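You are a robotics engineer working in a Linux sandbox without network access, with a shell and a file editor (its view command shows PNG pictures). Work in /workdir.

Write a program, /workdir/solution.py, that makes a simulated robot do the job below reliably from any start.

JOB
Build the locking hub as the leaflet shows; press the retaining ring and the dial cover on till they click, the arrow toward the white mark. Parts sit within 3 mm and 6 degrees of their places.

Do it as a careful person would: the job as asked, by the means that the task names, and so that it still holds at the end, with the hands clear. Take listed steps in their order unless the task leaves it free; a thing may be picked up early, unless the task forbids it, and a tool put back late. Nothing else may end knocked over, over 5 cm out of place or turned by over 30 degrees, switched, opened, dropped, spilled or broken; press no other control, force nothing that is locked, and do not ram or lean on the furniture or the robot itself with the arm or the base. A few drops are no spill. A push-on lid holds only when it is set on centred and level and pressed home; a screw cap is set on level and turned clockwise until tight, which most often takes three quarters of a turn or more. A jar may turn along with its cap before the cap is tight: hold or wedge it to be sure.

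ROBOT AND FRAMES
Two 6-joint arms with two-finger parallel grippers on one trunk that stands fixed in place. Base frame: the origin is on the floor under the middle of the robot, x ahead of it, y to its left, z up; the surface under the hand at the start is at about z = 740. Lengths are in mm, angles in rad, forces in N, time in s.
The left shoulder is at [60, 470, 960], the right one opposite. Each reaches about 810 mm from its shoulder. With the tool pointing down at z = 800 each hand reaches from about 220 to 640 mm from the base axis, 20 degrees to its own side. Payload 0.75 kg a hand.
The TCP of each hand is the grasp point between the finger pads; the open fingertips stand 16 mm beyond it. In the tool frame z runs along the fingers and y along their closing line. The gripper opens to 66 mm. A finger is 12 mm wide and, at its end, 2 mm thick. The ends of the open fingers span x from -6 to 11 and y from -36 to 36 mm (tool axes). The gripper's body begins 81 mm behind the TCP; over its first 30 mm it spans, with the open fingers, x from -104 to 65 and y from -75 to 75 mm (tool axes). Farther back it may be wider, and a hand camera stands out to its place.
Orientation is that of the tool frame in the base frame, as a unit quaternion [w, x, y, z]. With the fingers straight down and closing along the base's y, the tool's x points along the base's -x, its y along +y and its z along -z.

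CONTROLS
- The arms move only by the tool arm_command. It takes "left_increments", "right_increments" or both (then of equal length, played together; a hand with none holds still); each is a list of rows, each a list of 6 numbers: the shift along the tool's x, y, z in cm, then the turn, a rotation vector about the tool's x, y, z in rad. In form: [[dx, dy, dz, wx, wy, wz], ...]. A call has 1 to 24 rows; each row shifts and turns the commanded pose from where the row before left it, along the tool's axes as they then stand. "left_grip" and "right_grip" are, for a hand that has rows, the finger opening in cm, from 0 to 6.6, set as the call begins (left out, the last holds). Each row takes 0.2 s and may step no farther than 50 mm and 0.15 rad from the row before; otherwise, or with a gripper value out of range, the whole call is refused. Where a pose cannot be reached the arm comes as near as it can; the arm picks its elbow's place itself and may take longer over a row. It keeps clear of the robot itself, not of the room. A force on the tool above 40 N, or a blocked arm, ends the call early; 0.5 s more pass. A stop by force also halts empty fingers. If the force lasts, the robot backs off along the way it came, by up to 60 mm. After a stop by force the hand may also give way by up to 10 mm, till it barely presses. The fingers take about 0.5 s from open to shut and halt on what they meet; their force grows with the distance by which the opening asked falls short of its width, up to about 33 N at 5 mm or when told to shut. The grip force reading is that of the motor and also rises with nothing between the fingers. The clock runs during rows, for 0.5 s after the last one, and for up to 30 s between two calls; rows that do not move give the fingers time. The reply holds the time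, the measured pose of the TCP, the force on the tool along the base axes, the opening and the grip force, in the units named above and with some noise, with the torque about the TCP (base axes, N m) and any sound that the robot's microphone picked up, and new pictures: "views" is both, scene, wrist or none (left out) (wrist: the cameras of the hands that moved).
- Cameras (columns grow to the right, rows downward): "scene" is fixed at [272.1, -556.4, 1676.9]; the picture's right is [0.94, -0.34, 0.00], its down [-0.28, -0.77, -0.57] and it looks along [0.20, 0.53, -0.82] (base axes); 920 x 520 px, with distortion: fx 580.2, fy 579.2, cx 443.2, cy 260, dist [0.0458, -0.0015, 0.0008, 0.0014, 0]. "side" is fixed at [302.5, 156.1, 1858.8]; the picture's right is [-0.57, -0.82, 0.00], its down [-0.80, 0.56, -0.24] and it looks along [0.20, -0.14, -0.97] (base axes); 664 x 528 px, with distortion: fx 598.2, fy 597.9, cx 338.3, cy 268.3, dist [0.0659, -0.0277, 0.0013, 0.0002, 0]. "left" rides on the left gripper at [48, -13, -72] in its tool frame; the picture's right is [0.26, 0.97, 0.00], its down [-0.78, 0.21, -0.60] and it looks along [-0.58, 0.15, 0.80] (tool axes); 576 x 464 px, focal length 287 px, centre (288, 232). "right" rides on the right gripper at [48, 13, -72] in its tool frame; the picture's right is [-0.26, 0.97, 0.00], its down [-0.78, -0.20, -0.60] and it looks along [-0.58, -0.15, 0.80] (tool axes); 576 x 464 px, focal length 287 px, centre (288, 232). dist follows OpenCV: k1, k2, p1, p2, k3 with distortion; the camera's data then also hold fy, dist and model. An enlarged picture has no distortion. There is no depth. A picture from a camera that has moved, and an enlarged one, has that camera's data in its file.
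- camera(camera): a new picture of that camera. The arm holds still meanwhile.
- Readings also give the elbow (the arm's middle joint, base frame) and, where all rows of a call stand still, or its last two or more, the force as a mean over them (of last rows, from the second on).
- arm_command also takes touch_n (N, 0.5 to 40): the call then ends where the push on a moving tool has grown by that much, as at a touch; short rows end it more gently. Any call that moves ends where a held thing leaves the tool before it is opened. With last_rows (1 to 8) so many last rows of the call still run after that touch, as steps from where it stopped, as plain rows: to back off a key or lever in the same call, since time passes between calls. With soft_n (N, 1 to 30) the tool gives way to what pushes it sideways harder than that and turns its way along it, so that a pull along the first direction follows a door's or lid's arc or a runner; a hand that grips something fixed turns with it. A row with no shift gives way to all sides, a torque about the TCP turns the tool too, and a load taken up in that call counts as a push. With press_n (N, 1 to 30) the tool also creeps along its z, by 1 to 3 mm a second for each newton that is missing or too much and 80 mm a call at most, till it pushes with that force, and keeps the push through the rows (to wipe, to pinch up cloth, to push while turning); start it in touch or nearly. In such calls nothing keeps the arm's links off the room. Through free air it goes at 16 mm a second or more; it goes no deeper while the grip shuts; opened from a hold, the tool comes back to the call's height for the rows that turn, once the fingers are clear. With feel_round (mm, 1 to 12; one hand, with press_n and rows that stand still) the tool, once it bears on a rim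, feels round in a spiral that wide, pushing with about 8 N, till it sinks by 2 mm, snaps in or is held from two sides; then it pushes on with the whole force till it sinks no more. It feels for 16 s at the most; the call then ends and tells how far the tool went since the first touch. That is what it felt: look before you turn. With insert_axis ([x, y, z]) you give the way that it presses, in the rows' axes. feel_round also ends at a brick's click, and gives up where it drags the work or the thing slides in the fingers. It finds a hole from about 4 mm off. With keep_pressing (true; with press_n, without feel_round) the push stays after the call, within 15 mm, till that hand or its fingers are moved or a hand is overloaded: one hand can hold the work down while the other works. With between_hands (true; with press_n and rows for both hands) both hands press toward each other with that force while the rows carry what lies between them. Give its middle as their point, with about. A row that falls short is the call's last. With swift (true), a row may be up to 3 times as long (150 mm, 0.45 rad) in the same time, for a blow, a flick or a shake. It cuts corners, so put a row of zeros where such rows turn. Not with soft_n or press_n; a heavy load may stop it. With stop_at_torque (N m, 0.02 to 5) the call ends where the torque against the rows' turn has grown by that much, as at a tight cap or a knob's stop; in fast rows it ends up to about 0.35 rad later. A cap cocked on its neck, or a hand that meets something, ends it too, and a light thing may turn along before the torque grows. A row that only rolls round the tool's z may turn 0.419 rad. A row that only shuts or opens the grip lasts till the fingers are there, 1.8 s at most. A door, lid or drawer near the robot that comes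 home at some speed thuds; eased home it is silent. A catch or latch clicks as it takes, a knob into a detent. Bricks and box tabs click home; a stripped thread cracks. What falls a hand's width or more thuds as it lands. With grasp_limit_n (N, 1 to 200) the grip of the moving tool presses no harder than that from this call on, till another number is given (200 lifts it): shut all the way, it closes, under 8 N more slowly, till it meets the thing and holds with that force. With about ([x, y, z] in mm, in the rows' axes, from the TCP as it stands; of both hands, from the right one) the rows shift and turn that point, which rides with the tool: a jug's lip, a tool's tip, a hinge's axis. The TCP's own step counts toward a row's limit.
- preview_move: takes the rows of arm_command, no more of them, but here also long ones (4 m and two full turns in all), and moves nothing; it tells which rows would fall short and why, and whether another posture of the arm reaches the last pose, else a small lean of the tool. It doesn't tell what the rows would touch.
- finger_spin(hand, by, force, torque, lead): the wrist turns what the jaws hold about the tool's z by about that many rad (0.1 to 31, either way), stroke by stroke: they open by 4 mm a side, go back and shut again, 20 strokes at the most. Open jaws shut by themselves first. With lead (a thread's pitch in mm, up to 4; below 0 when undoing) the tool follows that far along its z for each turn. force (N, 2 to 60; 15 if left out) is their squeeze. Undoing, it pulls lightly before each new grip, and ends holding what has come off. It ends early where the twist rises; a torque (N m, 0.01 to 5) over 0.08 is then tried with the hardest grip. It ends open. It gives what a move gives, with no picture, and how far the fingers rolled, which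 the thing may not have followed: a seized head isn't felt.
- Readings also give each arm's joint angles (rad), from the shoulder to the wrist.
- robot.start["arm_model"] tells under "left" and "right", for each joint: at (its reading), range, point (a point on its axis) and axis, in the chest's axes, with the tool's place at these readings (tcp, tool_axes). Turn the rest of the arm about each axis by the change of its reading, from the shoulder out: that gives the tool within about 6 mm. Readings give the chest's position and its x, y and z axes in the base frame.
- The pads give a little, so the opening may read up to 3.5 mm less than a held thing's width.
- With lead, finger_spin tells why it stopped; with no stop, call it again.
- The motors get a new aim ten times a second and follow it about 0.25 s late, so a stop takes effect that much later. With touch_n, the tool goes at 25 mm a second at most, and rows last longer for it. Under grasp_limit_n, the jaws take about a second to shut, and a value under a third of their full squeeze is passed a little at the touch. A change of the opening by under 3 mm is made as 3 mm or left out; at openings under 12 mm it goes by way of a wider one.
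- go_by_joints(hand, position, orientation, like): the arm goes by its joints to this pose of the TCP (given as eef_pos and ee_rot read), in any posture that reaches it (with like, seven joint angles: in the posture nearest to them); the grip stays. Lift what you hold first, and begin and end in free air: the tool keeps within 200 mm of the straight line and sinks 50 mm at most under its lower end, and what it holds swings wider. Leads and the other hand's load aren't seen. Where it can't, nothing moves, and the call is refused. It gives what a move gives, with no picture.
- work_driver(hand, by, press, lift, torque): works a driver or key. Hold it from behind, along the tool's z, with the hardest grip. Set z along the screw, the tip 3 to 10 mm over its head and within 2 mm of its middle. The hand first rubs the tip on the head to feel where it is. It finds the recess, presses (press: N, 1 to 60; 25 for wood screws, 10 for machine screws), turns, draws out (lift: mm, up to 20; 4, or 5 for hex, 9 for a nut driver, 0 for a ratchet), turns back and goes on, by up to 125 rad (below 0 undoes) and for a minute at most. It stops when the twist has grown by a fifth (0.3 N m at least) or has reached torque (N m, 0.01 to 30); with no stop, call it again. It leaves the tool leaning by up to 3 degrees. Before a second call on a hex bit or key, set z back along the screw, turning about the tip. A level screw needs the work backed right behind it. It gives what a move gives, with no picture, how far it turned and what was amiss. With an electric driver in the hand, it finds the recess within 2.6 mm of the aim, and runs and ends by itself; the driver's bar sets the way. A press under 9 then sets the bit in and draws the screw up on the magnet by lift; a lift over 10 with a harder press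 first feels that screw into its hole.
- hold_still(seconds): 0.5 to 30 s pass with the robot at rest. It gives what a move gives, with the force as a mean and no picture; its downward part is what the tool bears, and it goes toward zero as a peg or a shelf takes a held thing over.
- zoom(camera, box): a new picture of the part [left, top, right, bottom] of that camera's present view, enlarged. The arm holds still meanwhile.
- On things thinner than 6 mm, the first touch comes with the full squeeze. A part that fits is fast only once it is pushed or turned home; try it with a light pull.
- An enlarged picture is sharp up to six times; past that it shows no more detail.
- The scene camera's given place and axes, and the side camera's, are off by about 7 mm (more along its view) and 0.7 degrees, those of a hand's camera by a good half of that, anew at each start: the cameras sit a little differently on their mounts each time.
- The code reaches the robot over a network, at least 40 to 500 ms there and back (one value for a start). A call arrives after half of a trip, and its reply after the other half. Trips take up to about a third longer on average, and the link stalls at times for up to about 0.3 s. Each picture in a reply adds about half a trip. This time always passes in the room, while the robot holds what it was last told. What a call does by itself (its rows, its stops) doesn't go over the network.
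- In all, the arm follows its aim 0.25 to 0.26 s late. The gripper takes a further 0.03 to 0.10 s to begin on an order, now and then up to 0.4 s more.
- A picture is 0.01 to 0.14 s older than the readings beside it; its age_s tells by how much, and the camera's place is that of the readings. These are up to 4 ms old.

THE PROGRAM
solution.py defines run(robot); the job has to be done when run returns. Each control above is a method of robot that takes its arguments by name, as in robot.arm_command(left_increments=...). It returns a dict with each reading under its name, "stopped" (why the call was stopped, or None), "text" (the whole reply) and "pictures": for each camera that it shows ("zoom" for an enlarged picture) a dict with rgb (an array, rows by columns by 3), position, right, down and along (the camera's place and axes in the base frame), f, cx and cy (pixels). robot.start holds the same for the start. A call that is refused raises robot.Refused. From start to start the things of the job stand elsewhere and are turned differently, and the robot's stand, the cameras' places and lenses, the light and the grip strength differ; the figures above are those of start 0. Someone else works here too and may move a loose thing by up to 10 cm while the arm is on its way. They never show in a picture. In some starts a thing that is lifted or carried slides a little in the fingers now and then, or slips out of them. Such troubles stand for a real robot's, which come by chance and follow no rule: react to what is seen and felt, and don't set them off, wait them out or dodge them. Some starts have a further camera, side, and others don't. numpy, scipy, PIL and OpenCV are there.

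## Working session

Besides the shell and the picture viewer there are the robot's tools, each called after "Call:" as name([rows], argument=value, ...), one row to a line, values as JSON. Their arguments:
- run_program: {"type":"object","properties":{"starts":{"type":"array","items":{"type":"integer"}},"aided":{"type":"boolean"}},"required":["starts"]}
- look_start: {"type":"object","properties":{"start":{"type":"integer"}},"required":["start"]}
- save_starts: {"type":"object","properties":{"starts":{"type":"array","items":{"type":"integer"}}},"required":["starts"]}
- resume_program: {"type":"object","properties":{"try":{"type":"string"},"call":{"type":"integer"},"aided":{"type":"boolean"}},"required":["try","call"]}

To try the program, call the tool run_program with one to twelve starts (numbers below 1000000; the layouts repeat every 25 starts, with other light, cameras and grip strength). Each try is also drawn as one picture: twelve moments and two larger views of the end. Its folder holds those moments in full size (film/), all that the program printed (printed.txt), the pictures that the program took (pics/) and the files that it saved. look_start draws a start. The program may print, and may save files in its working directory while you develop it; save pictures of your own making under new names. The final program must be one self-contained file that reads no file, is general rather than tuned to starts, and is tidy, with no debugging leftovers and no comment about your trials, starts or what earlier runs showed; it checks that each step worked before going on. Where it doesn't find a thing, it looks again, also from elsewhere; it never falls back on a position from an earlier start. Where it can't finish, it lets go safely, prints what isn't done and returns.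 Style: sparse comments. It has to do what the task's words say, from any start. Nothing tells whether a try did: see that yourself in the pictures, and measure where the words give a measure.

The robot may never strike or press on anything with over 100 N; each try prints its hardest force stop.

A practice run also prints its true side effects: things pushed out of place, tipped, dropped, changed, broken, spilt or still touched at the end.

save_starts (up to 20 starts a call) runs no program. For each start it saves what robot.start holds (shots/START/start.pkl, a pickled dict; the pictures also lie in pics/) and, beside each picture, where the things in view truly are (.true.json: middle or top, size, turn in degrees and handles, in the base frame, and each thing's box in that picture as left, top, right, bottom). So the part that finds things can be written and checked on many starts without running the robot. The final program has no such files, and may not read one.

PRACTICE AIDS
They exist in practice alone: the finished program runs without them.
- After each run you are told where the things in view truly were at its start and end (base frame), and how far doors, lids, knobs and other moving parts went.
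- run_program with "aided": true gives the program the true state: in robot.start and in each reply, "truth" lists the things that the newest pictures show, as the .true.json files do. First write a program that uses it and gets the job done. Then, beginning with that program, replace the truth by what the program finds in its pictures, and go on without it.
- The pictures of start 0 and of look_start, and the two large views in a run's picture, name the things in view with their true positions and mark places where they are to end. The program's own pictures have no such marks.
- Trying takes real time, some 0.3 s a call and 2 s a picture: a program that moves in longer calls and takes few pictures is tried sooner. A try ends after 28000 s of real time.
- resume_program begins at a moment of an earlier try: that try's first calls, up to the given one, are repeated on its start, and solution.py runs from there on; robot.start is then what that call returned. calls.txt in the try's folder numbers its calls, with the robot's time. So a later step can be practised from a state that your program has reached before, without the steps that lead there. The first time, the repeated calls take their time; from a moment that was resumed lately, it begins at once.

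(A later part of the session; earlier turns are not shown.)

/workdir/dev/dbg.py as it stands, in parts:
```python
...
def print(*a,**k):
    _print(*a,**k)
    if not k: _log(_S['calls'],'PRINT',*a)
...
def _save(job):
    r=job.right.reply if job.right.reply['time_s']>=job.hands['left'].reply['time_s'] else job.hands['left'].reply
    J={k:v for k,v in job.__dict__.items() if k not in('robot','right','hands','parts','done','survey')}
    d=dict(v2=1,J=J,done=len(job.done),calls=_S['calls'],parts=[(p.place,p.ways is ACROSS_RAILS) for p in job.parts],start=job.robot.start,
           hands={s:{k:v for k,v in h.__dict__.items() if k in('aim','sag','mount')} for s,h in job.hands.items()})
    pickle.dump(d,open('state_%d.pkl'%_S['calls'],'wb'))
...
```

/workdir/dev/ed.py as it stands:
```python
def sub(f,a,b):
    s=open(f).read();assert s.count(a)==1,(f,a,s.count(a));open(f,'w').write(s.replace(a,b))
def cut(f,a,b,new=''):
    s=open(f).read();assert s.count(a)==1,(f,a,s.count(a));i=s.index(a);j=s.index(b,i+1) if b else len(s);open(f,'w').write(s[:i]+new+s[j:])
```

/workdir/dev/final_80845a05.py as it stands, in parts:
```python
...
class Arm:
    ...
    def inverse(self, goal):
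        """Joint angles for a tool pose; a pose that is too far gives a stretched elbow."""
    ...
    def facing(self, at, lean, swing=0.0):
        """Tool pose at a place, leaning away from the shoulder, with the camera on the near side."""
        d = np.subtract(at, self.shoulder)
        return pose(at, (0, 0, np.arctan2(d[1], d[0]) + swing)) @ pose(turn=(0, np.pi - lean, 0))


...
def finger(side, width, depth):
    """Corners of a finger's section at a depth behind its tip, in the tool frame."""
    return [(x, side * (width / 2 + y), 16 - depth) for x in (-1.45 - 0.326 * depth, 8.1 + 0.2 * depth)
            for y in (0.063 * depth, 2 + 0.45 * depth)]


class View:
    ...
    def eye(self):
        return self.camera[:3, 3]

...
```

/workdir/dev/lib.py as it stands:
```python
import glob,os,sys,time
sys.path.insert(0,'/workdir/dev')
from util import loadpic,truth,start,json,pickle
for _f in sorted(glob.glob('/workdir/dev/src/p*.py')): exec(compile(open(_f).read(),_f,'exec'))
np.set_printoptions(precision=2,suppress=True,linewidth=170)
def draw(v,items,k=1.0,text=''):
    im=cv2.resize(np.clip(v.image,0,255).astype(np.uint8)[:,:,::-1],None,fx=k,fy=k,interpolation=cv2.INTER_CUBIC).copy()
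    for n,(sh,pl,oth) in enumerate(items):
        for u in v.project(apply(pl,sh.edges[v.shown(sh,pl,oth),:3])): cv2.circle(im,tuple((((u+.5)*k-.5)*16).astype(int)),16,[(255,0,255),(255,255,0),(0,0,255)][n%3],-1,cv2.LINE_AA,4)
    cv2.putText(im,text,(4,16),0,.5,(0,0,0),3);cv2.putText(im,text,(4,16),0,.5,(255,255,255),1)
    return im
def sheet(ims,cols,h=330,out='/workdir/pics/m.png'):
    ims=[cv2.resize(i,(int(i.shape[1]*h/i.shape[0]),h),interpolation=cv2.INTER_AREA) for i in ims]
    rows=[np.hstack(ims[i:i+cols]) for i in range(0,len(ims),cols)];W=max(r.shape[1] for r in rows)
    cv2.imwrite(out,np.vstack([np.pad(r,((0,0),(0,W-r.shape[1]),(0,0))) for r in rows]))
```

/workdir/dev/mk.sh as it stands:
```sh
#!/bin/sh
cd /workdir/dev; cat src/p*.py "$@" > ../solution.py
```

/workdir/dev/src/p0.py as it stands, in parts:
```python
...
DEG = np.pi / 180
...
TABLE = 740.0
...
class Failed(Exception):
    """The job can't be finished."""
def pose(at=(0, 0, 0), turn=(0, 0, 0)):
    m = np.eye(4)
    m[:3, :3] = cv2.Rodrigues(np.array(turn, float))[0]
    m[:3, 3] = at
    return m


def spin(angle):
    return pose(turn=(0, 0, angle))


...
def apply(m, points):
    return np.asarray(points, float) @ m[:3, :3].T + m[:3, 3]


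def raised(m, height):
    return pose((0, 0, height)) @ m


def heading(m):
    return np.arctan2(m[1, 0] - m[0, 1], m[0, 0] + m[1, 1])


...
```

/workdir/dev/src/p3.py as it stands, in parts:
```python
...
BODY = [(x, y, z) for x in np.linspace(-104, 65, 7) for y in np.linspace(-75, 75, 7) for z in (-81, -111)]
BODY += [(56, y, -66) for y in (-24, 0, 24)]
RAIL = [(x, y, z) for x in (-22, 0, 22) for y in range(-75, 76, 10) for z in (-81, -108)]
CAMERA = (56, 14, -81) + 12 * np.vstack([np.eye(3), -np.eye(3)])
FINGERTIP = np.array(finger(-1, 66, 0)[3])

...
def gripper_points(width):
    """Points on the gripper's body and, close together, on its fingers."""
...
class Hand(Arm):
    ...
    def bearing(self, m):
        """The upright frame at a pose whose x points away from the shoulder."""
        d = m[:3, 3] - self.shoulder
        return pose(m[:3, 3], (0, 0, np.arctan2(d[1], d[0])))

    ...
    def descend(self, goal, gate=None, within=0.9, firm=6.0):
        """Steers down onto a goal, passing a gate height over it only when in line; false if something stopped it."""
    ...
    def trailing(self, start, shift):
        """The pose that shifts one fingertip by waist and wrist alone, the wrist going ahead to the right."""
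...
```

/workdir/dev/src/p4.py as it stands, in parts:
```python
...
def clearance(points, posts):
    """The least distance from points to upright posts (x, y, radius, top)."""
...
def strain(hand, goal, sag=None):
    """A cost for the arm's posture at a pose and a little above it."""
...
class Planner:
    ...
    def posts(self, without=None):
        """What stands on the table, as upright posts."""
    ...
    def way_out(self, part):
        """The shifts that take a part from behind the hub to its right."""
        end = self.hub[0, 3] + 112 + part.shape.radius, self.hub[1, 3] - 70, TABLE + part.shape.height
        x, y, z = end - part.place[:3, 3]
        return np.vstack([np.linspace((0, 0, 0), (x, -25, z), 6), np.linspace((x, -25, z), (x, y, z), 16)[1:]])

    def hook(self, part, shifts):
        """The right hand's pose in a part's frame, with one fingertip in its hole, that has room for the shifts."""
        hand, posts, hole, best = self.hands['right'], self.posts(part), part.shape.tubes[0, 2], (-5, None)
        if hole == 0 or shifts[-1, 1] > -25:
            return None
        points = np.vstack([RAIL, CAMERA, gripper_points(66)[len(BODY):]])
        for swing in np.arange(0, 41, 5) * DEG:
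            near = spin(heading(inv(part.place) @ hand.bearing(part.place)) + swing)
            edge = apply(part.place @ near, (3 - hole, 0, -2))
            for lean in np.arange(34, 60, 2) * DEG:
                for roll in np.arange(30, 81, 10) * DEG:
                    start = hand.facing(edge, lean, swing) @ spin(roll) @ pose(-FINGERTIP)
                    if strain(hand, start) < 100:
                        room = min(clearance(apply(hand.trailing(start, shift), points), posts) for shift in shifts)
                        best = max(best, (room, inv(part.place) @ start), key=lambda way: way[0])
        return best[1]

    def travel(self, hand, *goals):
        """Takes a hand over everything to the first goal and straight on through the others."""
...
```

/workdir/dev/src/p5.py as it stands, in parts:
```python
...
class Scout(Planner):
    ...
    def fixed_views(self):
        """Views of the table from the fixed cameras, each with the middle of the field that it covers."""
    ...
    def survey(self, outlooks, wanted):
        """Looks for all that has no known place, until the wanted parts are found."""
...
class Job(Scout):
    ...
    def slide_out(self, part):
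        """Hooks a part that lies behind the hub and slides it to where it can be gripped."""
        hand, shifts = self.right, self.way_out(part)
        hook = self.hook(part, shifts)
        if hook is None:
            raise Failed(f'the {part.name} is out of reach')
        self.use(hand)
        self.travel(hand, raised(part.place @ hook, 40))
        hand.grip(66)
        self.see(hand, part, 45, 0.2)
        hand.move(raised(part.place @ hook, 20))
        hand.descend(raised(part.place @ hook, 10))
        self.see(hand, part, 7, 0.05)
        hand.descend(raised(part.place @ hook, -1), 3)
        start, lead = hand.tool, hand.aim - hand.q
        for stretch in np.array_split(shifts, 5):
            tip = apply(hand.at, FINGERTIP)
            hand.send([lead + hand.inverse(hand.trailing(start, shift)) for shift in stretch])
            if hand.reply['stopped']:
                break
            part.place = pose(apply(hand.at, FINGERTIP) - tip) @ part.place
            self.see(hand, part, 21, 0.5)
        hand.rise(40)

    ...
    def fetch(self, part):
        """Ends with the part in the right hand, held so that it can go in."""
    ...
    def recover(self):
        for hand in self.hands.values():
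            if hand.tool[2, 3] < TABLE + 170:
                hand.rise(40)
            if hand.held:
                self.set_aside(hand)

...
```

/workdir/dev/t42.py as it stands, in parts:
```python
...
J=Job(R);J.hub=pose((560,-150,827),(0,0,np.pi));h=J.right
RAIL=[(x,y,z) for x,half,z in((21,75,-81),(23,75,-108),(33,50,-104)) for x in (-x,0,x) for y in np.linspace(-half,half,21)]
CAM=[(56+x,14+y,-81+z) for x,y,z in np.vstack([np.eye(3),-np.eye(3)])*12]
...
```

View /workdir/pics/m.png

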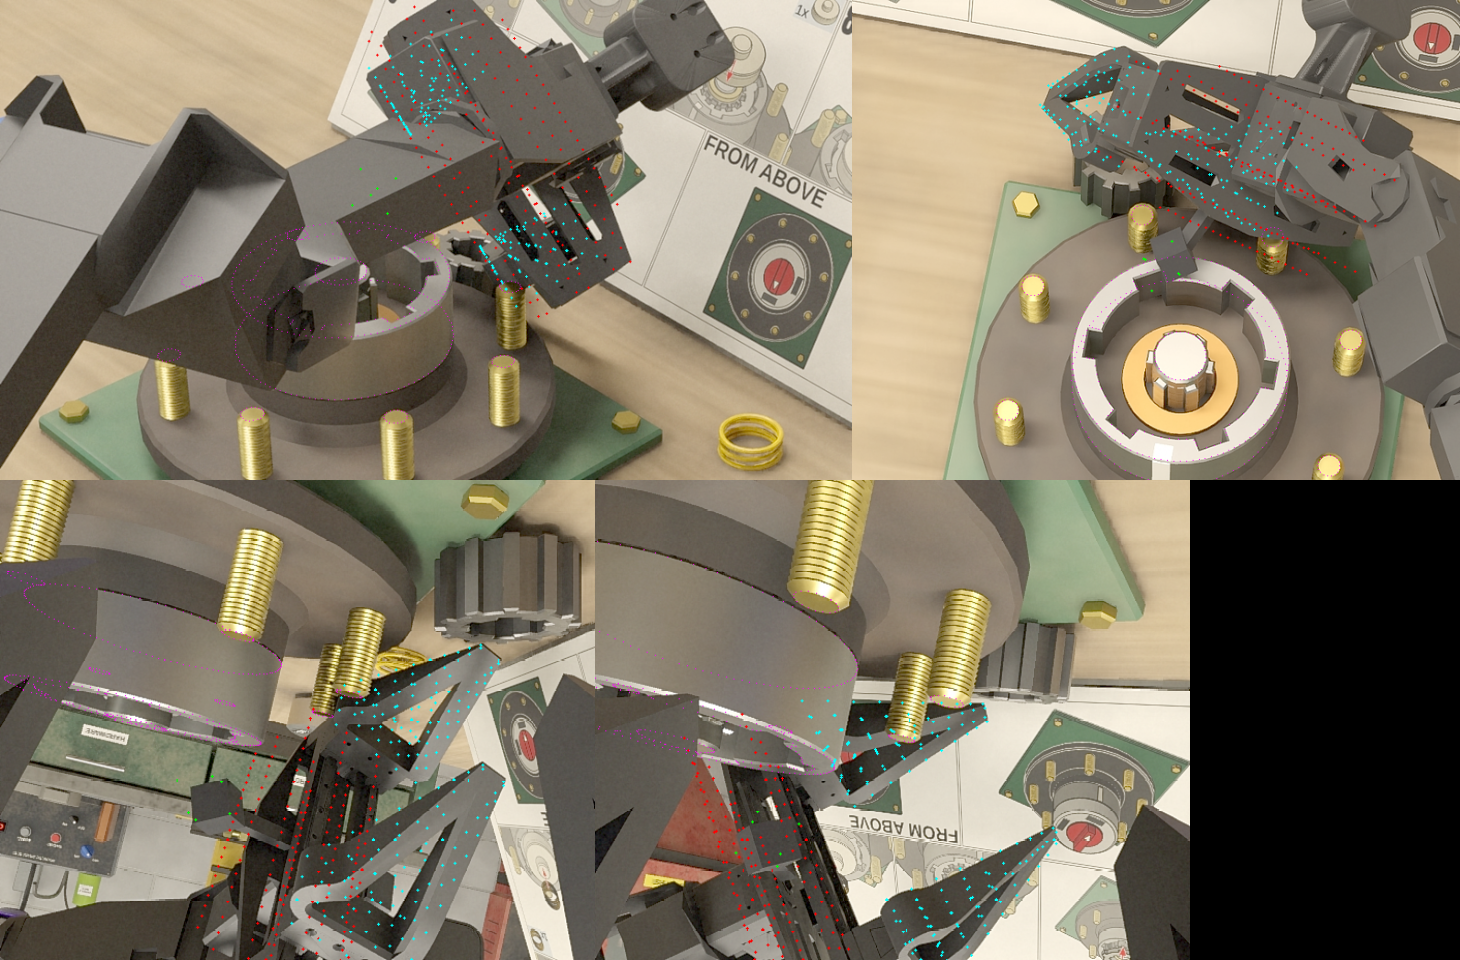

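```bash
cd /workdir/dev; nproc; cat > t48.py <<'E'
from t42 import *
from scipy.optimize import differential_evolution as de
from multiprocessing import Pool
def fing(w):
    pts=[]
    for side in(-1,1):
        for d in (0,5,10,16,23,31,38,45,52,60,68,76,83,90):
            for x in np.linspace(max(-1.45-0.326*d,-25),min(8.1+0.2*d+(4 if 60<d<80 else 0),27 if d<80 else 23),2+d//12):
                for y in np.linspace(0.063*d,min(2+0.45*d,27)+max(0,d-76)*.7,2+d//20): pts.append((x,side*(w/2+y),16-d))
    return np.array(pts)
p=J.parts[1];p.place=pose((690,-120,766));posts=J.posts(p)
D405=[(x,y,z) for x,z in((-104,-115),(-98,-105),(-92,-95),(-76,-102),(-60,-110),(-70,-138),(-87,-127)) for y in(-25,-12,0,12,25)];n2+=len(D405)
ALL={w:np.vstack([RAIL,CAM,D405,fing(w)]) for w in (0,30,66)}
def ev(x,side,w,at,show=False):
    az,lean,roll=x
    R=spin(az)@pose(turn=(0,np.pi-lean,0))@spin(roll)
    tip=np.array(finger(side,w,0));low=tip[apply(R,tip)[:,2].argmin()]
    G=pose(np.array(at)-apply(R,low))@R
    q=h.inverse(G);X=apply(G,ALL[w])
    c=[clearance(Y,posts) for Y in(X[:n1],X[n1:n2],X[n2:])]+[X[:,2].min()-TABLE]
    lim=min((-0.17-q[1])*600,(q[2]-0.2)*100,(q[4]-0.15)*100,(2.3-abs(q[3]))*100,(3.0-abs(q[5]))*100)
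    if show: return 'az %.0f lean %.0f roll %.0f'%tuple(x/DEG)+' %s %s'%(q[1:3],np.round(c[:3],0))
    return -(min(c)+min(lim,0)*3)
def go(at):
    out=[]
    for side,w,rng in((-1,66,(0,1.9)),(1,66,(-2.4,-0.3))):
        r=de(ev,[(10*DEG,110*DEG),(15*DEG,65*DEG),rng],args=(side,w,at),seed=2,maxiter=30,popsize=14,polish=False,tol=1e-3)
        out.append('%5.1f %s'%(-r.fun,ev(r.x,side,w,at,True)))
    return '%s '%(at,)+' | '.join(out)
if __name__=='__main__':
  with Pool(2) as PP:
    for l in PP.map(go,[(678,-110,770),(668,-116,774),(675,-120,773),(683,-122,771),(692,-120,769)]+[(x,y,765) for x in(680,690,700) for y in range(-125,-200,-18)]): print(l)
E
time python3 t48.py
```

```text
2
(678, -110, 770)   9.4 az 44 lean 42 roll 51 [-0.17  0.37] [10. 10.  9.] |   5.2 az 51 lean 44 roll -109 [-0.17  0.38] [6. 5. 5.]
(668, -116, 774)  10.4 az 47 lean 37 roll 43 [-0.17  0.33] [16. 11. 10.] |   6.7 az 56 lean 39 roll -120 [-0.17  0.34] [12.  7.  7.]
(675, -120, 773)  10.5 az 39 lean 38 roll 43 [-0.17  0.34] [13. 12. 11.] |   6.6 az 49 lean 39 roll -118 [-0.17  0.34] [10.  7.  7.]
(683, -122, 771)   9.7 az 34 lean 41 roll 50 [-0.17  0.36] [10. 13. 10.] |   6.2 az 43 lean 42 roll -111 [-0.17  0.37] [8. 7. 6.]
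(692, -120, 769)   3.7 az 57 lean 51 roll 58 [-0.17  0.44] [12.  4.  4.] |  -0.4 az 26 lean 41 roll -17 [-0.17  0.41] [-0.  3. -0.]
(680, -125, 765)   5.8 az 31 lean 40 roll 48 [-0.17  0.38] [6. 6. 6.] |   0.7 az 44 lean 42 roll -111 [-0.2   0.45] [6. 1. 1.]
(680, -143, 765)   6.9 az 68 lean 57 roll 73 [-0.17  0.51] [25.  7.  7.] |   8.6 az 74 lean 60 roll -125 [-0.17  0.56] [23.  9.  9.]
(680, -161, 765)  15.5 az 66 lean 49 roll 73 [-0.17  0.43] [39. 16. 15.] |  15.2 az 74 lean 52 roll -121 [-0.17  0.48] [38. 15. 15.]
(680, -179, 765)  21.8 az 66 lean 44 roll 73 [-0.17  0.4 ] [50. 22. 22.] |  21.1 az 73 lean 45 roll -118 [-0.17  0.42] [48. 25. 21.]
(680, -197, 765)  20.1 az 65 lean 37 roll 50 [-0.21  0.43] [46. 22. 20.] |  19.8 az 68 lean 36 roll -126 [-0.2   0.41] [46. 30. 20.]
(690, -125, 765)   3.0 az 32 lean 43 roll 48 [-0.17  0.4 ] [3. 6. 3.] |  -1.9 az 49 lean 46 roll -108 [-0.17  0.42] [ 6. -2. -2.]
(690, -143, 765)   8.2 az 63 lean 56 roll 73 [-0.17  0.5 ] [24.  8.  8.] |  -1.4 az 26 lean 41 roll -115 [-0.17  0.38] [-1. -1. -1.]
(690, -161, 765)  19.3 az 62 lean 51 roll 76 [-0.17  0.45] [36. 19. 19.] |  10.7 az 59 lean 48 roll -94 [-0.17  0.43] [30. 11. 11.]
(690, -179, 765)  25.0 az 55 lean 42 roll 74 [-0.18  0.4 ] [46. 25. 25.] |  24.2 az 71 lean 48 roll -124 [-0.17  0.44] [46. 24. 24.]
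(690, -197, 765)  25.0 az 65 lean 45 roll 56 [-0.21  0.5 ] [55. 31. 26.] |  25.0 az 66 lean 41 roll -126 [-0.22  0.49] [50. 26. 25.]
(700, -125, 765)   2.9 az 52 lean 53 roll 64 [-0.17  0.47] [7. 3. 3.] |  -2.2 az 40 lean 48 roll -103 [-0.17  0.43] [-2. -0. -2.]
(700, -143, 765)  10.3 az 58 lean 57 roll 73 [-0.17  0.51] [22. 10. 10.] |   2.7 az 56 lean 56 roll -91 [-0.17  0.5 ] [13.  3.  3.]
(700, -161, 765)  20.1 az 57 lean 51 roll 75 [-0.17  0.45] [35. 20. 20.] |  10.2 az 68 lean 52 roll -137 [-0.17  0.5 ] [28. 10. 12.]
(700, -179, 765)  25.0 az 53 lean 46 roll 75 [-0.18  0.43] [49. 27. 27.] |  19.5 az 51 lean 45 roll -90 [-0.17  0.41] [31. 19. 20.]
(700, -197, 765)  25.0 az 59 lean 52 roll 68 [-0.23  0.57] [65. 30. 25.] |  25.0 az 52 lean 49 roll -18 [-0.17  0.48] [28. 77. 25.]
real	0m14.330s
user	0m26.895s
sys	0m0.096s
```

```bash
cd /workdir/dev; awk '/142 hook/{f=1} f' ../runs/078_start614/log.txt | head -24 | cut -c1-330
```

```text
  142 hook (0) q [ 0.4  -0.18  0.46  0.88  0.72 -0.08] lean 50 end [  13.4  -116.49   -6.25]
     send right 13 q0 [ 0.49 -0.29  0.27  0.08  1.2  -0.02] aim0 [ 0.5  -0.44  0.45  0.09  1.11 -0.03] aimN [ 0.39 -0.24  0.48  0.83  0.76 -0.01] 
        q [0.39 1.13 0.   0.66 0.82 0.76 0.  ] at [ 677.7 -104.6  845.9] F [-1.  -0.5  2.2] None
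  144 grip (1) 66 -> 66.0
   v9 GEAR r45 0.76 [ 691.4 -112.3  779.4] d [ 6.1 -4.1  7.2] tilt [11.9 -0.5] yaw -12.1 0.1s
   TIP [-9.78 -6.   29.75] q [ 0.39 -0.24  0.46  0.82  0.76  0.  ] aim [ 0.39 -0.23  0.47  0.82  0.75  0.  ] F [ 0.7 -0.1  2.4]
  151 descend True 0.7,1.2,12 1.8,-0.4,9 0.7,-0.3,5 0.3,-0.2,2 0.2,0.1,2 0.2,-0.2,0
   v10 GEAR r7 0.71 [ 691.6 -112.4  779.1] d [ 0.2 -0.1 -0.4] tilt [11.9 -0.5] yaw -12.3 0.0s
   TIP [-5.43 -8.58  9.51] q [ 0.39 -0.2   0.44  0.85  0.74 -0.05] aim [ 0.39 -0.19  0.45  0.86  0.73 -0.05] F [-5.1 -2.3  3.3]
  162 descend False 0.0,-0.1,12 -0.6,-0.1,5 -0.3,-0.2,3 0.4,0.3,2 1.0,0.7,3 2.2,-0.2,1(F6) 2.0,-0.6,1 1.5,-0.9,2 1.5,-1.0,2(F5) 1.6,-1.1,2 1.6,-1.4,2(F6)
      T drive gear [680.0, -103.0, 758.0] 169.0 13
      T drive gear [683.0, -105.0, 759.0] 168.0 16
     send right 5 q0 [ 0.38 -0.17  0.43  0.89  0.73 -0.07] aim0 [ 0.39 -0.15  0.44  0.88  0.74 -0.04] aimN [ 0.37 -0.15  0.44  0.81  0.71  0.06] 
        q [0.38 1.21 0.   0.61 0.83 0.72 0.04] at [ 688.1 -113.   814.1] F [-2.6  4.5  6.3] None
   v11 GEAR r21 0.58 [ 694.5 -116.5  779.6] d [0.2 0.8 2.4] tilt [13.2 -7.8] yaw -14.0 0.3s
   TIP [-4.45 -9.89 -2.37] q [ 0.38 -0.17  0.41  0.83  0.72  0.04] aim [ 0.37 -0.15  0.44  0.81  0.71  0.06] F [-2.6  4.5  6.3]
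      T drive gear [691.0, -145.0, 766.0] -177.0 90
     send right 4 q0 [ 0.38 -0.17  0.41  0.83  0.72  0.04] aim0 [ 0.37 -0.15  0.44  0.78  0.7   0.09] aimN [ 0.32 -0.15  0.44  0.84  0.78 -0.02] 
        q [ 0.33  1.21  0.    0.63  0.84  0.78 -0.03] at [ 692.6 -146.9  800.6] F [-10.   -2.1   3.7] None
   v12 GEAR r21 0.33 [ 708.3 -164.1  777.4] d [ 10.  -12.8  11.1] tilt [16.  -9.8] yaw 0.7 0.4s
166 PRINT Trying again: the drive gear is not where it was.
166 recover
      T drive gear [694.0, -154.0, 766.0] 162.0 90
     send right 5 q0 [ 0.32 -0.16  0.43  0.84  0.78 -0.03] aim0 [ 0.32 -0.22  0.44  0.83  0.79 -0.02] aimN [ 0.32 -0.28  0.43  0.79  0.83  0.04] 
```

```bash
cd /workdir/dev; cat > t49.py <<'E'
from t48 import *
ALL.update({w:np.vstack([RAIL,CAM,D405,fing(w)]) for w in (20,58)})
def ev2(x,place,w,off,depth,show=False):
    way,lean,skew=x
    R=place@spin(way)@pose((0,off,0))@pose(turn=(skew,0,0))@pose(turn=(0,np.pi-lean,0))
    tip=apply(inv(place)@R,[(u,0,16) for u in(-1.45,8.1)]);low=tip[tip[:,2].argmin()]-apply(spin(way),(0,off,0))
    G=place@pose(-low-(0,0,depth))@inv(place)@R
    q=h.inverse(G);X=apply(G,ALL[w])
    c=[clearance(Y,posts) for Y in(X[:n1],X[n1:n2],X[n2:])]+[X[:,2].min()-TABLE]
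    lim=min((-0.17-q[1])*600,(q[2]-0.2)*100,(q[4]-0.15)*100,(2.3-abs(q[3]))*100,(3.0-abs(q[5]))*100)
    if show: return 'way %.0f lean %.0f skew %.0f'%tuple(x/DEG)+' %s %s'%(q[1:3],np.round(c[:3],0))
    return -(min(c)+min(lim,0)*3)
def go2(a):
    at,t,w,off,depth,sk=a;out=[]
    for rw,rl in(((-.3,2.6),(15,70)),((-.3+np.pi,2.6+np.pi),(-70,-15))):
        args=(pose(at,(0,t*DEG,0)),w,off,depth)
        r=de(ev2,[rw,np.array(rl)*DEG,(-sk*DEG,sk*DEG)],args=args,seed=2,maxiter=30,popsize=14,polish=False,tol=1e-3)
        out.append('%5.1f %s'%(-r.fun,ev2(r.x,*args,True)))
    return '%s '%(a,)+' | '.join(out)
with Pool(2) as PP:
    for l in PP.map(go2,[((683,-102,771),13,w,off,d,sk) for w,off,sk in((58,0,3),(20,18,10),(20,-18,10),(20,18,25),(20,-18,25)) for d in(4,7)]): print(l)
E
time python3 t49.py
```

```text
((683, -102, 771), 13, 58, 0, 4, 3)  -8.7 way 50 lean 57 skew -3 [-0.17  0.5 ] [-4. -9. -9.] |  -9.8 way 227 lean -55 skew -1 [-0.17  0.5 ] [ -5. -10. -10.]
((683, -102, 771), 13, 58, 0, 7, 3)  -4.9 way 5 lean 59 skew 3 [-0.17  0.48] [-5. -5. -1.] | -11.1 way 227 lean -56 skew -2 [-0.17  0.51] [ -6. -11. -11.]
((683, -102, 771), 13, 20, 18, 4, 10)  -3.0 way 13 lean 56 skew 3 [-0.17  0.45] [ 1. -3. -3.] |  -5.0 way 223 lean -55 skew -1 [-0.17  0.5 ] [-5. -5. -1.]
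((683, -102, 771), 13, 20, 18, 7, 10)  -3.4 way 13 lean 58 skew 1 [-0.18  0.49] [-3. -3. -3.] |  -6.2 way 222 lean -56 skew -2 [-0.17  0.52] [-6. -6. -2.]
((683, -102, 771), 13, 20, -18, 4, 10)  -2.4 way 43 lean 60 skew 5 [-0.17  0.54] [-2. -2.  1.] | -10.3 way 234 lean -50 skew 8 [-0.17  0.44] [ -1. -10. -10.]
((683, -102, 771), 13, 20, -18, 7, 10)  -3.8 way 43 lean 59 skew 4 [-0.17  0.54] [-4. -4.  0.] | -10.8 way 234 lean -49 skew 8 [-0.17  0.45] [ -3. -11. -11.]
((683, -102, 771), 13, 20, 18, 4, 25)  -3.0 way 13 lean 56 skew 4 [-0.17  0.45] [ 1. -3. -3.] |  -4.9 way 223 lean -55 skew -1 [-0.17  0.5 ] [-5. -5. -1.]
((683, -102, 771), 13, 20, 18, 7, 25)  -3.3 way 13 lean 58 skew 1 [-0.18  0.5 ] [-3. -3. -3.] | -11.6 way 167 lean -42 skew -24 [-0.17  0.4 ] [-10. -12. -12.]
((683, -102, 771), 13, 20, -18, 4, 25)  -2.4 way 43 lean 60 skew 5 [-0.17  0.53] [-2. -2.  1.] |  -9.5 way 237 lean -40 skew 24 [-0.17  0.39] [ -6.  -8. -10.]
((683, -102, 771), 13, 20, -18, 7, 25)  -3.8 way 43 lean 59 skew 4 [-0.17  0.54] [-4. -4.  0.] | -10.8 way 235 lean -49 skew 9 [-0.17  0.45] [ -3. -11. -11.]
real	0m10.598s
user	0m17.268s
sys	0m0.108s
```

```bash
cd /workdir/dev; cat > e.py <<'E'
from ed import *
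cut('src/p3.py','RAIL = [','FINGERTIP = ','''RAIL = [(x, y, z) for half, z in ((60, -62), (64, -72), (75, -81), (75, -95), (75, -108))
        for x in np.linspace(-23, 23, 5) for y in np.linspace(-half, half, 15)]
CAMERA = (56, 14, -81) + 12 * np.vstack([np.eye(3), -np.eye(3)])
''')
sub('src/p4.py','''points = np.vstack([RAIL, CAMERA, gripper_points(66)[len(BODY):]])''','''points = np.vstack([RAIL, CAMERA, gripper_points(66)[len(BODY):].clip(-60, 60)])''')
sub('src/p4.py','part.shape.tubes[0, 2], (-5, None)','part.shape.tubes[0, 2], (-1, None)')
sub('src/p5.py','''        hand.descend(raised(part.place @ hook, -1), 3)
        start, lead = hand.tool, hand.aim - hand.q
        for stretch in np.array_split(shifts, 5):
''','''        hand.descend(raised(part.place @ hook, -1))
        start, lead = hand.tool, np.clip(hand.aim - hand.q, -0.008, 0.008)
        for stretch in np.array_split(shifts, 7):
''')
E
python3 e.py; cat > t50.py <<'E'
from t48 import *
import lib
def table(place,inset=3,depth=2,dx=0,first=-25):
    p.place=place;shifts=J.way_out(p);x,y,z=shifts[-1];x+=dx
    shifts=np.vstack([np.linspace((0, 0, 0), (x, first, z), 6), np.linspace((x, first, z), (x, y, z), 16)[1:]])
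    pts=np.vstack([lib.RAIL,lib.CAMERA,gripper_points(66)[len(BODY):].clip(-60,60)]);out=[]
    for swing in np.arange(0, 41, 3) * DEG:
        near = spin(heading(inv(place) @ h.bearing(place)) + swing)
        edge = apply(place @ near, (inset - 13, 0, -depth))
        for lean in np.arange(34, 60, 1) * DEG:
            for roll in np.arange(30, 81, 5) * DEG:
                start = h.facing(edge, lean, swing) @ spin(roll) @ pose(-FINGERTIP)
                if strain(h, start) < 100 and h.inverse(start)[1]>-0.19:
                    c=[clearance(apply(h.trailing(start, s), pts), posts) for s in shifts[:14]]
                    out.append((min(c),c,start,(swing/DEG,lean/DEG,roll/DEG)))
    out.sort(key=lambda o:-o[0]);print(inset,depth,dx,first)
    for r,c,s,x in out[:2]: print(' ',np.round(x),np.round(c),h.inverse(s)[1:3],'fine %.1f'%min(clearance(apply(h.trailing(s, k), ALL[66]), posts) for k in shifts))
G=pose((683,-102,771),(0,13*DEG,0))
table(G);table(G,dx=5);table(G,dx=10);table(G,dx=5,first=-15);table(G,dx=5,first=-35);table(G,8);table(G,13)
E
time python3 t50.py
```

```text
3 2 0 -25
  [ 9. 40. 45.] [ 5.  8.  8.  4.  2.  2.  2.  4.  5.  3.  3.  3.  7. 13.] [-0.17  0.35] fine -1.6
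  [12. 41. 45.] [ 7.  7.  7.  3.  1.  1.  1.  3.  2.  2.  2.  2.  7. 12.] [-0.19  0.4 ] fine -2.3
3 2 5 -25
  [ 9. 40. 45.] [5. 9. 8. 4. 3. 3. 4. 7. 7. 6. 3. 4. 6. 9.] [-0.17  0.35] fine -0.2
  [ 6. 41. 45.] [6. 7. 8. 3. 2. 2. 3. 5. 6. 5. 2. 2. 5. 8.] [-0.19  0.4 ] fine -1.3
3 2 10 -25
  [ 9. 40. 45.] [5. 9. 8. 5. 4. 6. 7. 9. 9. 8. 8. 8. 8. 8.] [-0.17  0.35] fine 1.3
  [15. 40. 40.] [4. 5. 5. 5. 5. 5. 5. 4. 3. 3. 4. 3. 3. 5.] [-0.17  0.37] fine 2.6
3 2 5 -15
  [ 9. 40. 45.] [ 5.  8. 10.  8.  6.  5.  4.  4.  6.  7.  6.  3.  4.  7.] [-0.17  0.35] fine -0.1
  [12. 41. 45.] [7. 7. 8. 7. 5. 4. 2. 3. 5. 6. 5. 2. 3. 6.] [-0.19  0.4 ] fine -0.6
3 2 5 -35
  [ 9. 40. 45.] [ 5.  9.  5.  2.  2.  6.  7.  7.  6.  3.  4.  6.  8. 14.] [-0.17  0.35] fine -1.0
  [24. 44. 50.] [ 3.  2.  2.  2.  3.  3.  5.  3.  3.  5.  7.  8. 13. 20.] [-0.18  0.41] fine -1.5
8 2 0 -25
  [ 6. 42. 45.] [ 6.  6.  6.  6.  3.  1.  1.  3.  1.  0.  0.  2.  4. 11.] [-0.17  0.37] fine -0.8
  [ 9. 42. 45.] [ 5.  6.  6.  5.  3.  1.  1.  3.  1.  0.  0.  2.  4. 10.] [-0.17  0.38] fine -0.7
13 2 0 -25
  [21. 47. 55.] [ 1.  1.  1.  0. -0. -0.  2.  4.  4.  4.  5.  6.  7. 11.] [-0.17  0.4 ] fine -3.7
  [21. 47. 50.] [ 2.  1.  1.  1.  0. -0.  0.  0. -0. -0.  1.  1.  4. 12.] [-0.18  0.43] fine -3.8
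real	0m15.052s
user	0m15.085s
sys	0m0.043s
```

```bash
cd /workdir/dev; cat > e.py <<'E'
from ed import *
sub('src/p4.py','self.hub[0, 3] + 112 + part.shape.radius','self.hub[0, 3] + 123 + part.shape.radius')
cut('src/p4.py','        for swing in np.arange(0, 41, 5) * DEG:','        return best[1]\n\n    def travel','''        for swing in np.arange(0, 41, 4) * DEG:
            near = spin(heading(inv(part.place) @ hand.bearing(part.place)) + swing)
            edge = apply(part.place @ near, (4 - hole, 0, -2))
            for roll in np.arange(30, 81, 5) * DEG:
                starts = [hand.facing(edge, lean * DEG, swing) @ spin(roll) @ pose(-FINGERTIP) for lean in range(34, 60)]
                for start in [start for start in starts if strain(hand, raised(start, -4)) < 100][:2]:
                    room = min(clearance(apply(hand.trailing(start, shift), points), posts) for shift in shifts)
                    best = max(best, (room, inv(part.place) @ start), key=lambda way: way[0])
''')
E
python3 e.py; cat > gear.py <<'E'
_build=Job.build
def _b2(s):
    s.survey(s.fixed_views(), s.parts[1:2])
    _save(s)
    p=s.parts[1]
    for a in range(5):
        try:
            if a: s.recover()
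            if p.place is None: s.survey(s.fixed_views(),[p])
            if p.place is None: raise Failed('lost')
            s.fetch(p);print('GOT IT',a);s.right.held=None;s.withdraw=lambda:0;return
        except Again as e: print('again',e)
Job.build=_b2
E
echo '{"exec":"gear.py"}' > cfg.json; ./mk.sh dbg.py; awk 'length>120' src/*.py
```

```text
                starts = [hand.facing(edge, lean * DEG, swing) @ spin(roll) @ pose(-FINGERTIP) for lean in range(34, 60)]
```

Call:
run_program(starts=[614,1039,14,114], aided=true)

```text
start 614: the program ran to its end; ended at 226 s after 151 calls; force stops 0; side effects: lh gear is still touched; picture: runs/080_start614/film.png
truly, at the start (base frame, mm): thrust washer middle [445.0, 179.0, 762.0], turned -92.0 degrees; drive gear middle [680.0, -102.0, 758.0], turned 169.0 degrees; return spring middle [536.0, 187.0, 757.0], turned 99.0 degrees; dial spring middle [688.0, -288.0, 746.0], turned -147.0 degrees; clutch ring middle [512.0, -378.0, 746.0], turned 142.0 degrees; cam cup middle [255.0, -245.0, 753.0], turned -22.0 degrees; retaining ring middle [441.0, 89.0, 762.0], turned -92.0 degrees; dial cover middle [698.0, -522.0, 766.0], turned 170.0 degrees; parts board middle [498.0, 132.0, 750.0], turned -92.0 degrees
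truly, at the end (base frame, mm): thrust washer middle [445.0, 179.0, 762.0], turned -92.0 degrees; drive gear middle [415.0, -139.0, 782.0], turned 42.0 degrees; return spring middle [536.0, 187.0, 757.0], turned 99.0 degrees; dial spring middle [688.0, -288.0, 746.0], turned -147.0 degrees; clutch ring middle [512.0, -378.0, 746.0], turned 142.0 degrees; cam cup middle [255.0, -245.0, 753.0], turned -22.0 degrees; retaining ring middle [441.0, 89.0, 762.0], turned -92.0 degrees; dial cover middle [698.0, -522.0, 766.0], turned 170.0 degrees; parts board middle [498.0, 132.0, 750.0], turned -92.0 degrees; leaflet middle [834.0, -114.0, 873.0], turned -91.0 degrees
again the drive gear is not where it was
again the drive gear lay behind the hub
again the drive gear was not gripped well
again the drive gear is not in the fingers
GOT IT 4

start 1039: the program ran to its end; ended at 192 s after 138 calls; force stops 0; side effects: lh gear is still touched; picture: runs/080_start1039/film.png
truly, at the start (base frame, mm): thrust washer middle [445.0, 179.0, 762.0], turned -92.0 degrees; drive gear middle [680.0, -102.0, 758.0], turned 169.0 degrees; return spring middle [536.0, 187.0, 757.0], turned 99.0 degrees; dial spring middle [688.0, -288.0, 746.0], turned -147.0 degrees; clutch ring middle [512.0, -378.0, 746.0], turned 142.0 degrees; cam cup middle [255.0, -245.0, 753.0], turned -22.0 degrees; retaining ring middle [441.0, 89.0, 762.0], turned -92.0 degrees; dial cover middle [698.0, -522.0, 766.0], turned 170.0 degrees; parts board middle [498.0, 132.0, 750.0], turned -92.0 degrees
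truly, at the end (base frame, mm): thrust washer middle [445.0, 179.0, 762.0], turned -92.0 degrees; drive gear middle [701.0, -210.0, 780.0], turned 176.0 degrees; return spring middle [536.0, 187.0, 757.0], turned 99.0 degrees; dial spring middle [688.0, -288.0, 746.0], turned -147.0 degrees; clutch ring middle [512.0, -378.0, 746.0], turned 142.0 degrees; cam cup middle [255.0, -245.0, 753.0], turned -22.0 degrees; retaining ring middle [441.0, 89.0, 762.0], turned -92.0 degrees; dial cover middle [698.0, -522.0, 766.0], turned 170.0 degrees; leaflet middle [834.0, -114.0, 873.0], turned -91.0 degrees; parts board middle [498.0, 132.0, 750.0], turned -92.0 degrees
again the drive gear is not where it was
again the drive gear lay behind the hub
again the drive gear lay behind the hub
GOT IT 3

start 14: the program ran to its end; ended at 311 s after 178 calls; force stops 1, the hardest at 40 N; side effects: none; picture: runs/080_start14/film.png
truly, at the start (base frame, mm): thrust washer middle [445.0, 179.0, 762.0], turned -92.0 degrees; drive gear middle [680.0, -102.0, 758.0], turned 169.0 degrees; return spring middle [536.0, 187.0, 757.0], turned 99.0 degrees; dial spring middle [688.0, -288.0, 746.0], turned -147.0 degrees; clutch ring middle [512.0, -378.0, 746.0], turned 142.0 degrees; cam cup middle [255.0, -245.0, 753.0], turned -22.0 degrees; retaining ring middle [441.0, 89.0, 762.0], turned -92.0 degrees; dial cover middle [698.0, -522.0, 766.0], turned 170.0 degrees; parts board middle [498.0, 132.0, 750.0], turned -92.0 degrees
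truly, at the end (base frame, mm): thrust washer middle [445.0, 179.0, 762.0], turned -92.0 degrees; drive gear middle [695.0, -133.0, 753.0], turned 171.0 degrees; return spring middle [536.0, 187.0, 757.0], turned 99.0 degrees; dial spring middle [688.0, -288.0, 746.0], turned -147.0 degrees; clutch ring middle [512.0, -378.0, 746.0], turned 142.0 degrees; cam cup middle [255.0, -245.0, 753.0], turned -22.0 degrees; retaining ring middle [441.0, 89.0, 762.0], turned -92.0 degrees; dial cover middle [698.0, -522.0, 766.0], turned 170.0 degrees; parts board middle [498.0, 132.0, 750.0], turned -92.0 degrees
again the drive gear lay behind the hub
again the drive gear is not where it was
again the drive gear is not where it was
again the drive gear is not where it was
again the drive gear is not where it was

start 114: the program ran to its end; ended at 269 s after 191 calls; force stops 0; side effects: lh gear is still touched; picture: runs/080_start114/film.png
truly, at the start (base frame, mm): thrust washer middle [444.0, 179.0, 762.0], turned -92.0 degrees; drive gear middle [680.0, -102.0, 758.0], turned 169.0 degrees; return spring middle [536.0, 187.0, 757.0], turned 99.0 degrees; dial spring middle [689.0, -288.0, 746.0], turned -147.0 degrees; clutch ring middle [513.0, -378.0, 746.0], turned 142.0 degrees; cam cup middle [256.0, -245.0, 753.0], turned -22.0 degrees; retaining ring middle [441.0, 89.0, 762.0], turned -92.0 degrees; dial cover middle [699.0, -522.0, 766.0], turned 170.0 degrees; parts board middle [498.0, 132.0, 750.0], turned -92.0 degrees
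truly, at the end (base frame, mm): thrust washer middle [444.0, 179.0, 762.0], turned -92.0 degrees; drive gear middle [386.0, -133.0, 778.0], turned 33.0 degrees; return spring middle [536.0, 187.0, 757.0], turned 99.0 degrees; dial spring middle [689.0, -288.0, 746.0], turned -147.0 degrees; clutch ring middle [513.0, -378.0, 746.0], turned 142.0 degrees; cam cup middle [256.0, -245.0, 753.0], turned -22.0 degrees; retaining ring middle [441.0, 89.0, 762.0], turned -92.0 degrees; dial cover middle [699.0, -522.0, 766.0], turned 170.0 degrees; parts board middle [498.0, 132.0, 750.0], turned -92.0 degrees; leaflet middle [834.0, -114.0, 873.0], turned -91.0 degrees
again the drive gear is not where it was
again the drive gear lay behind the hub
again the drive gear lay behind the hub
again the drive gear was not gripped well
GOT IT 4
```

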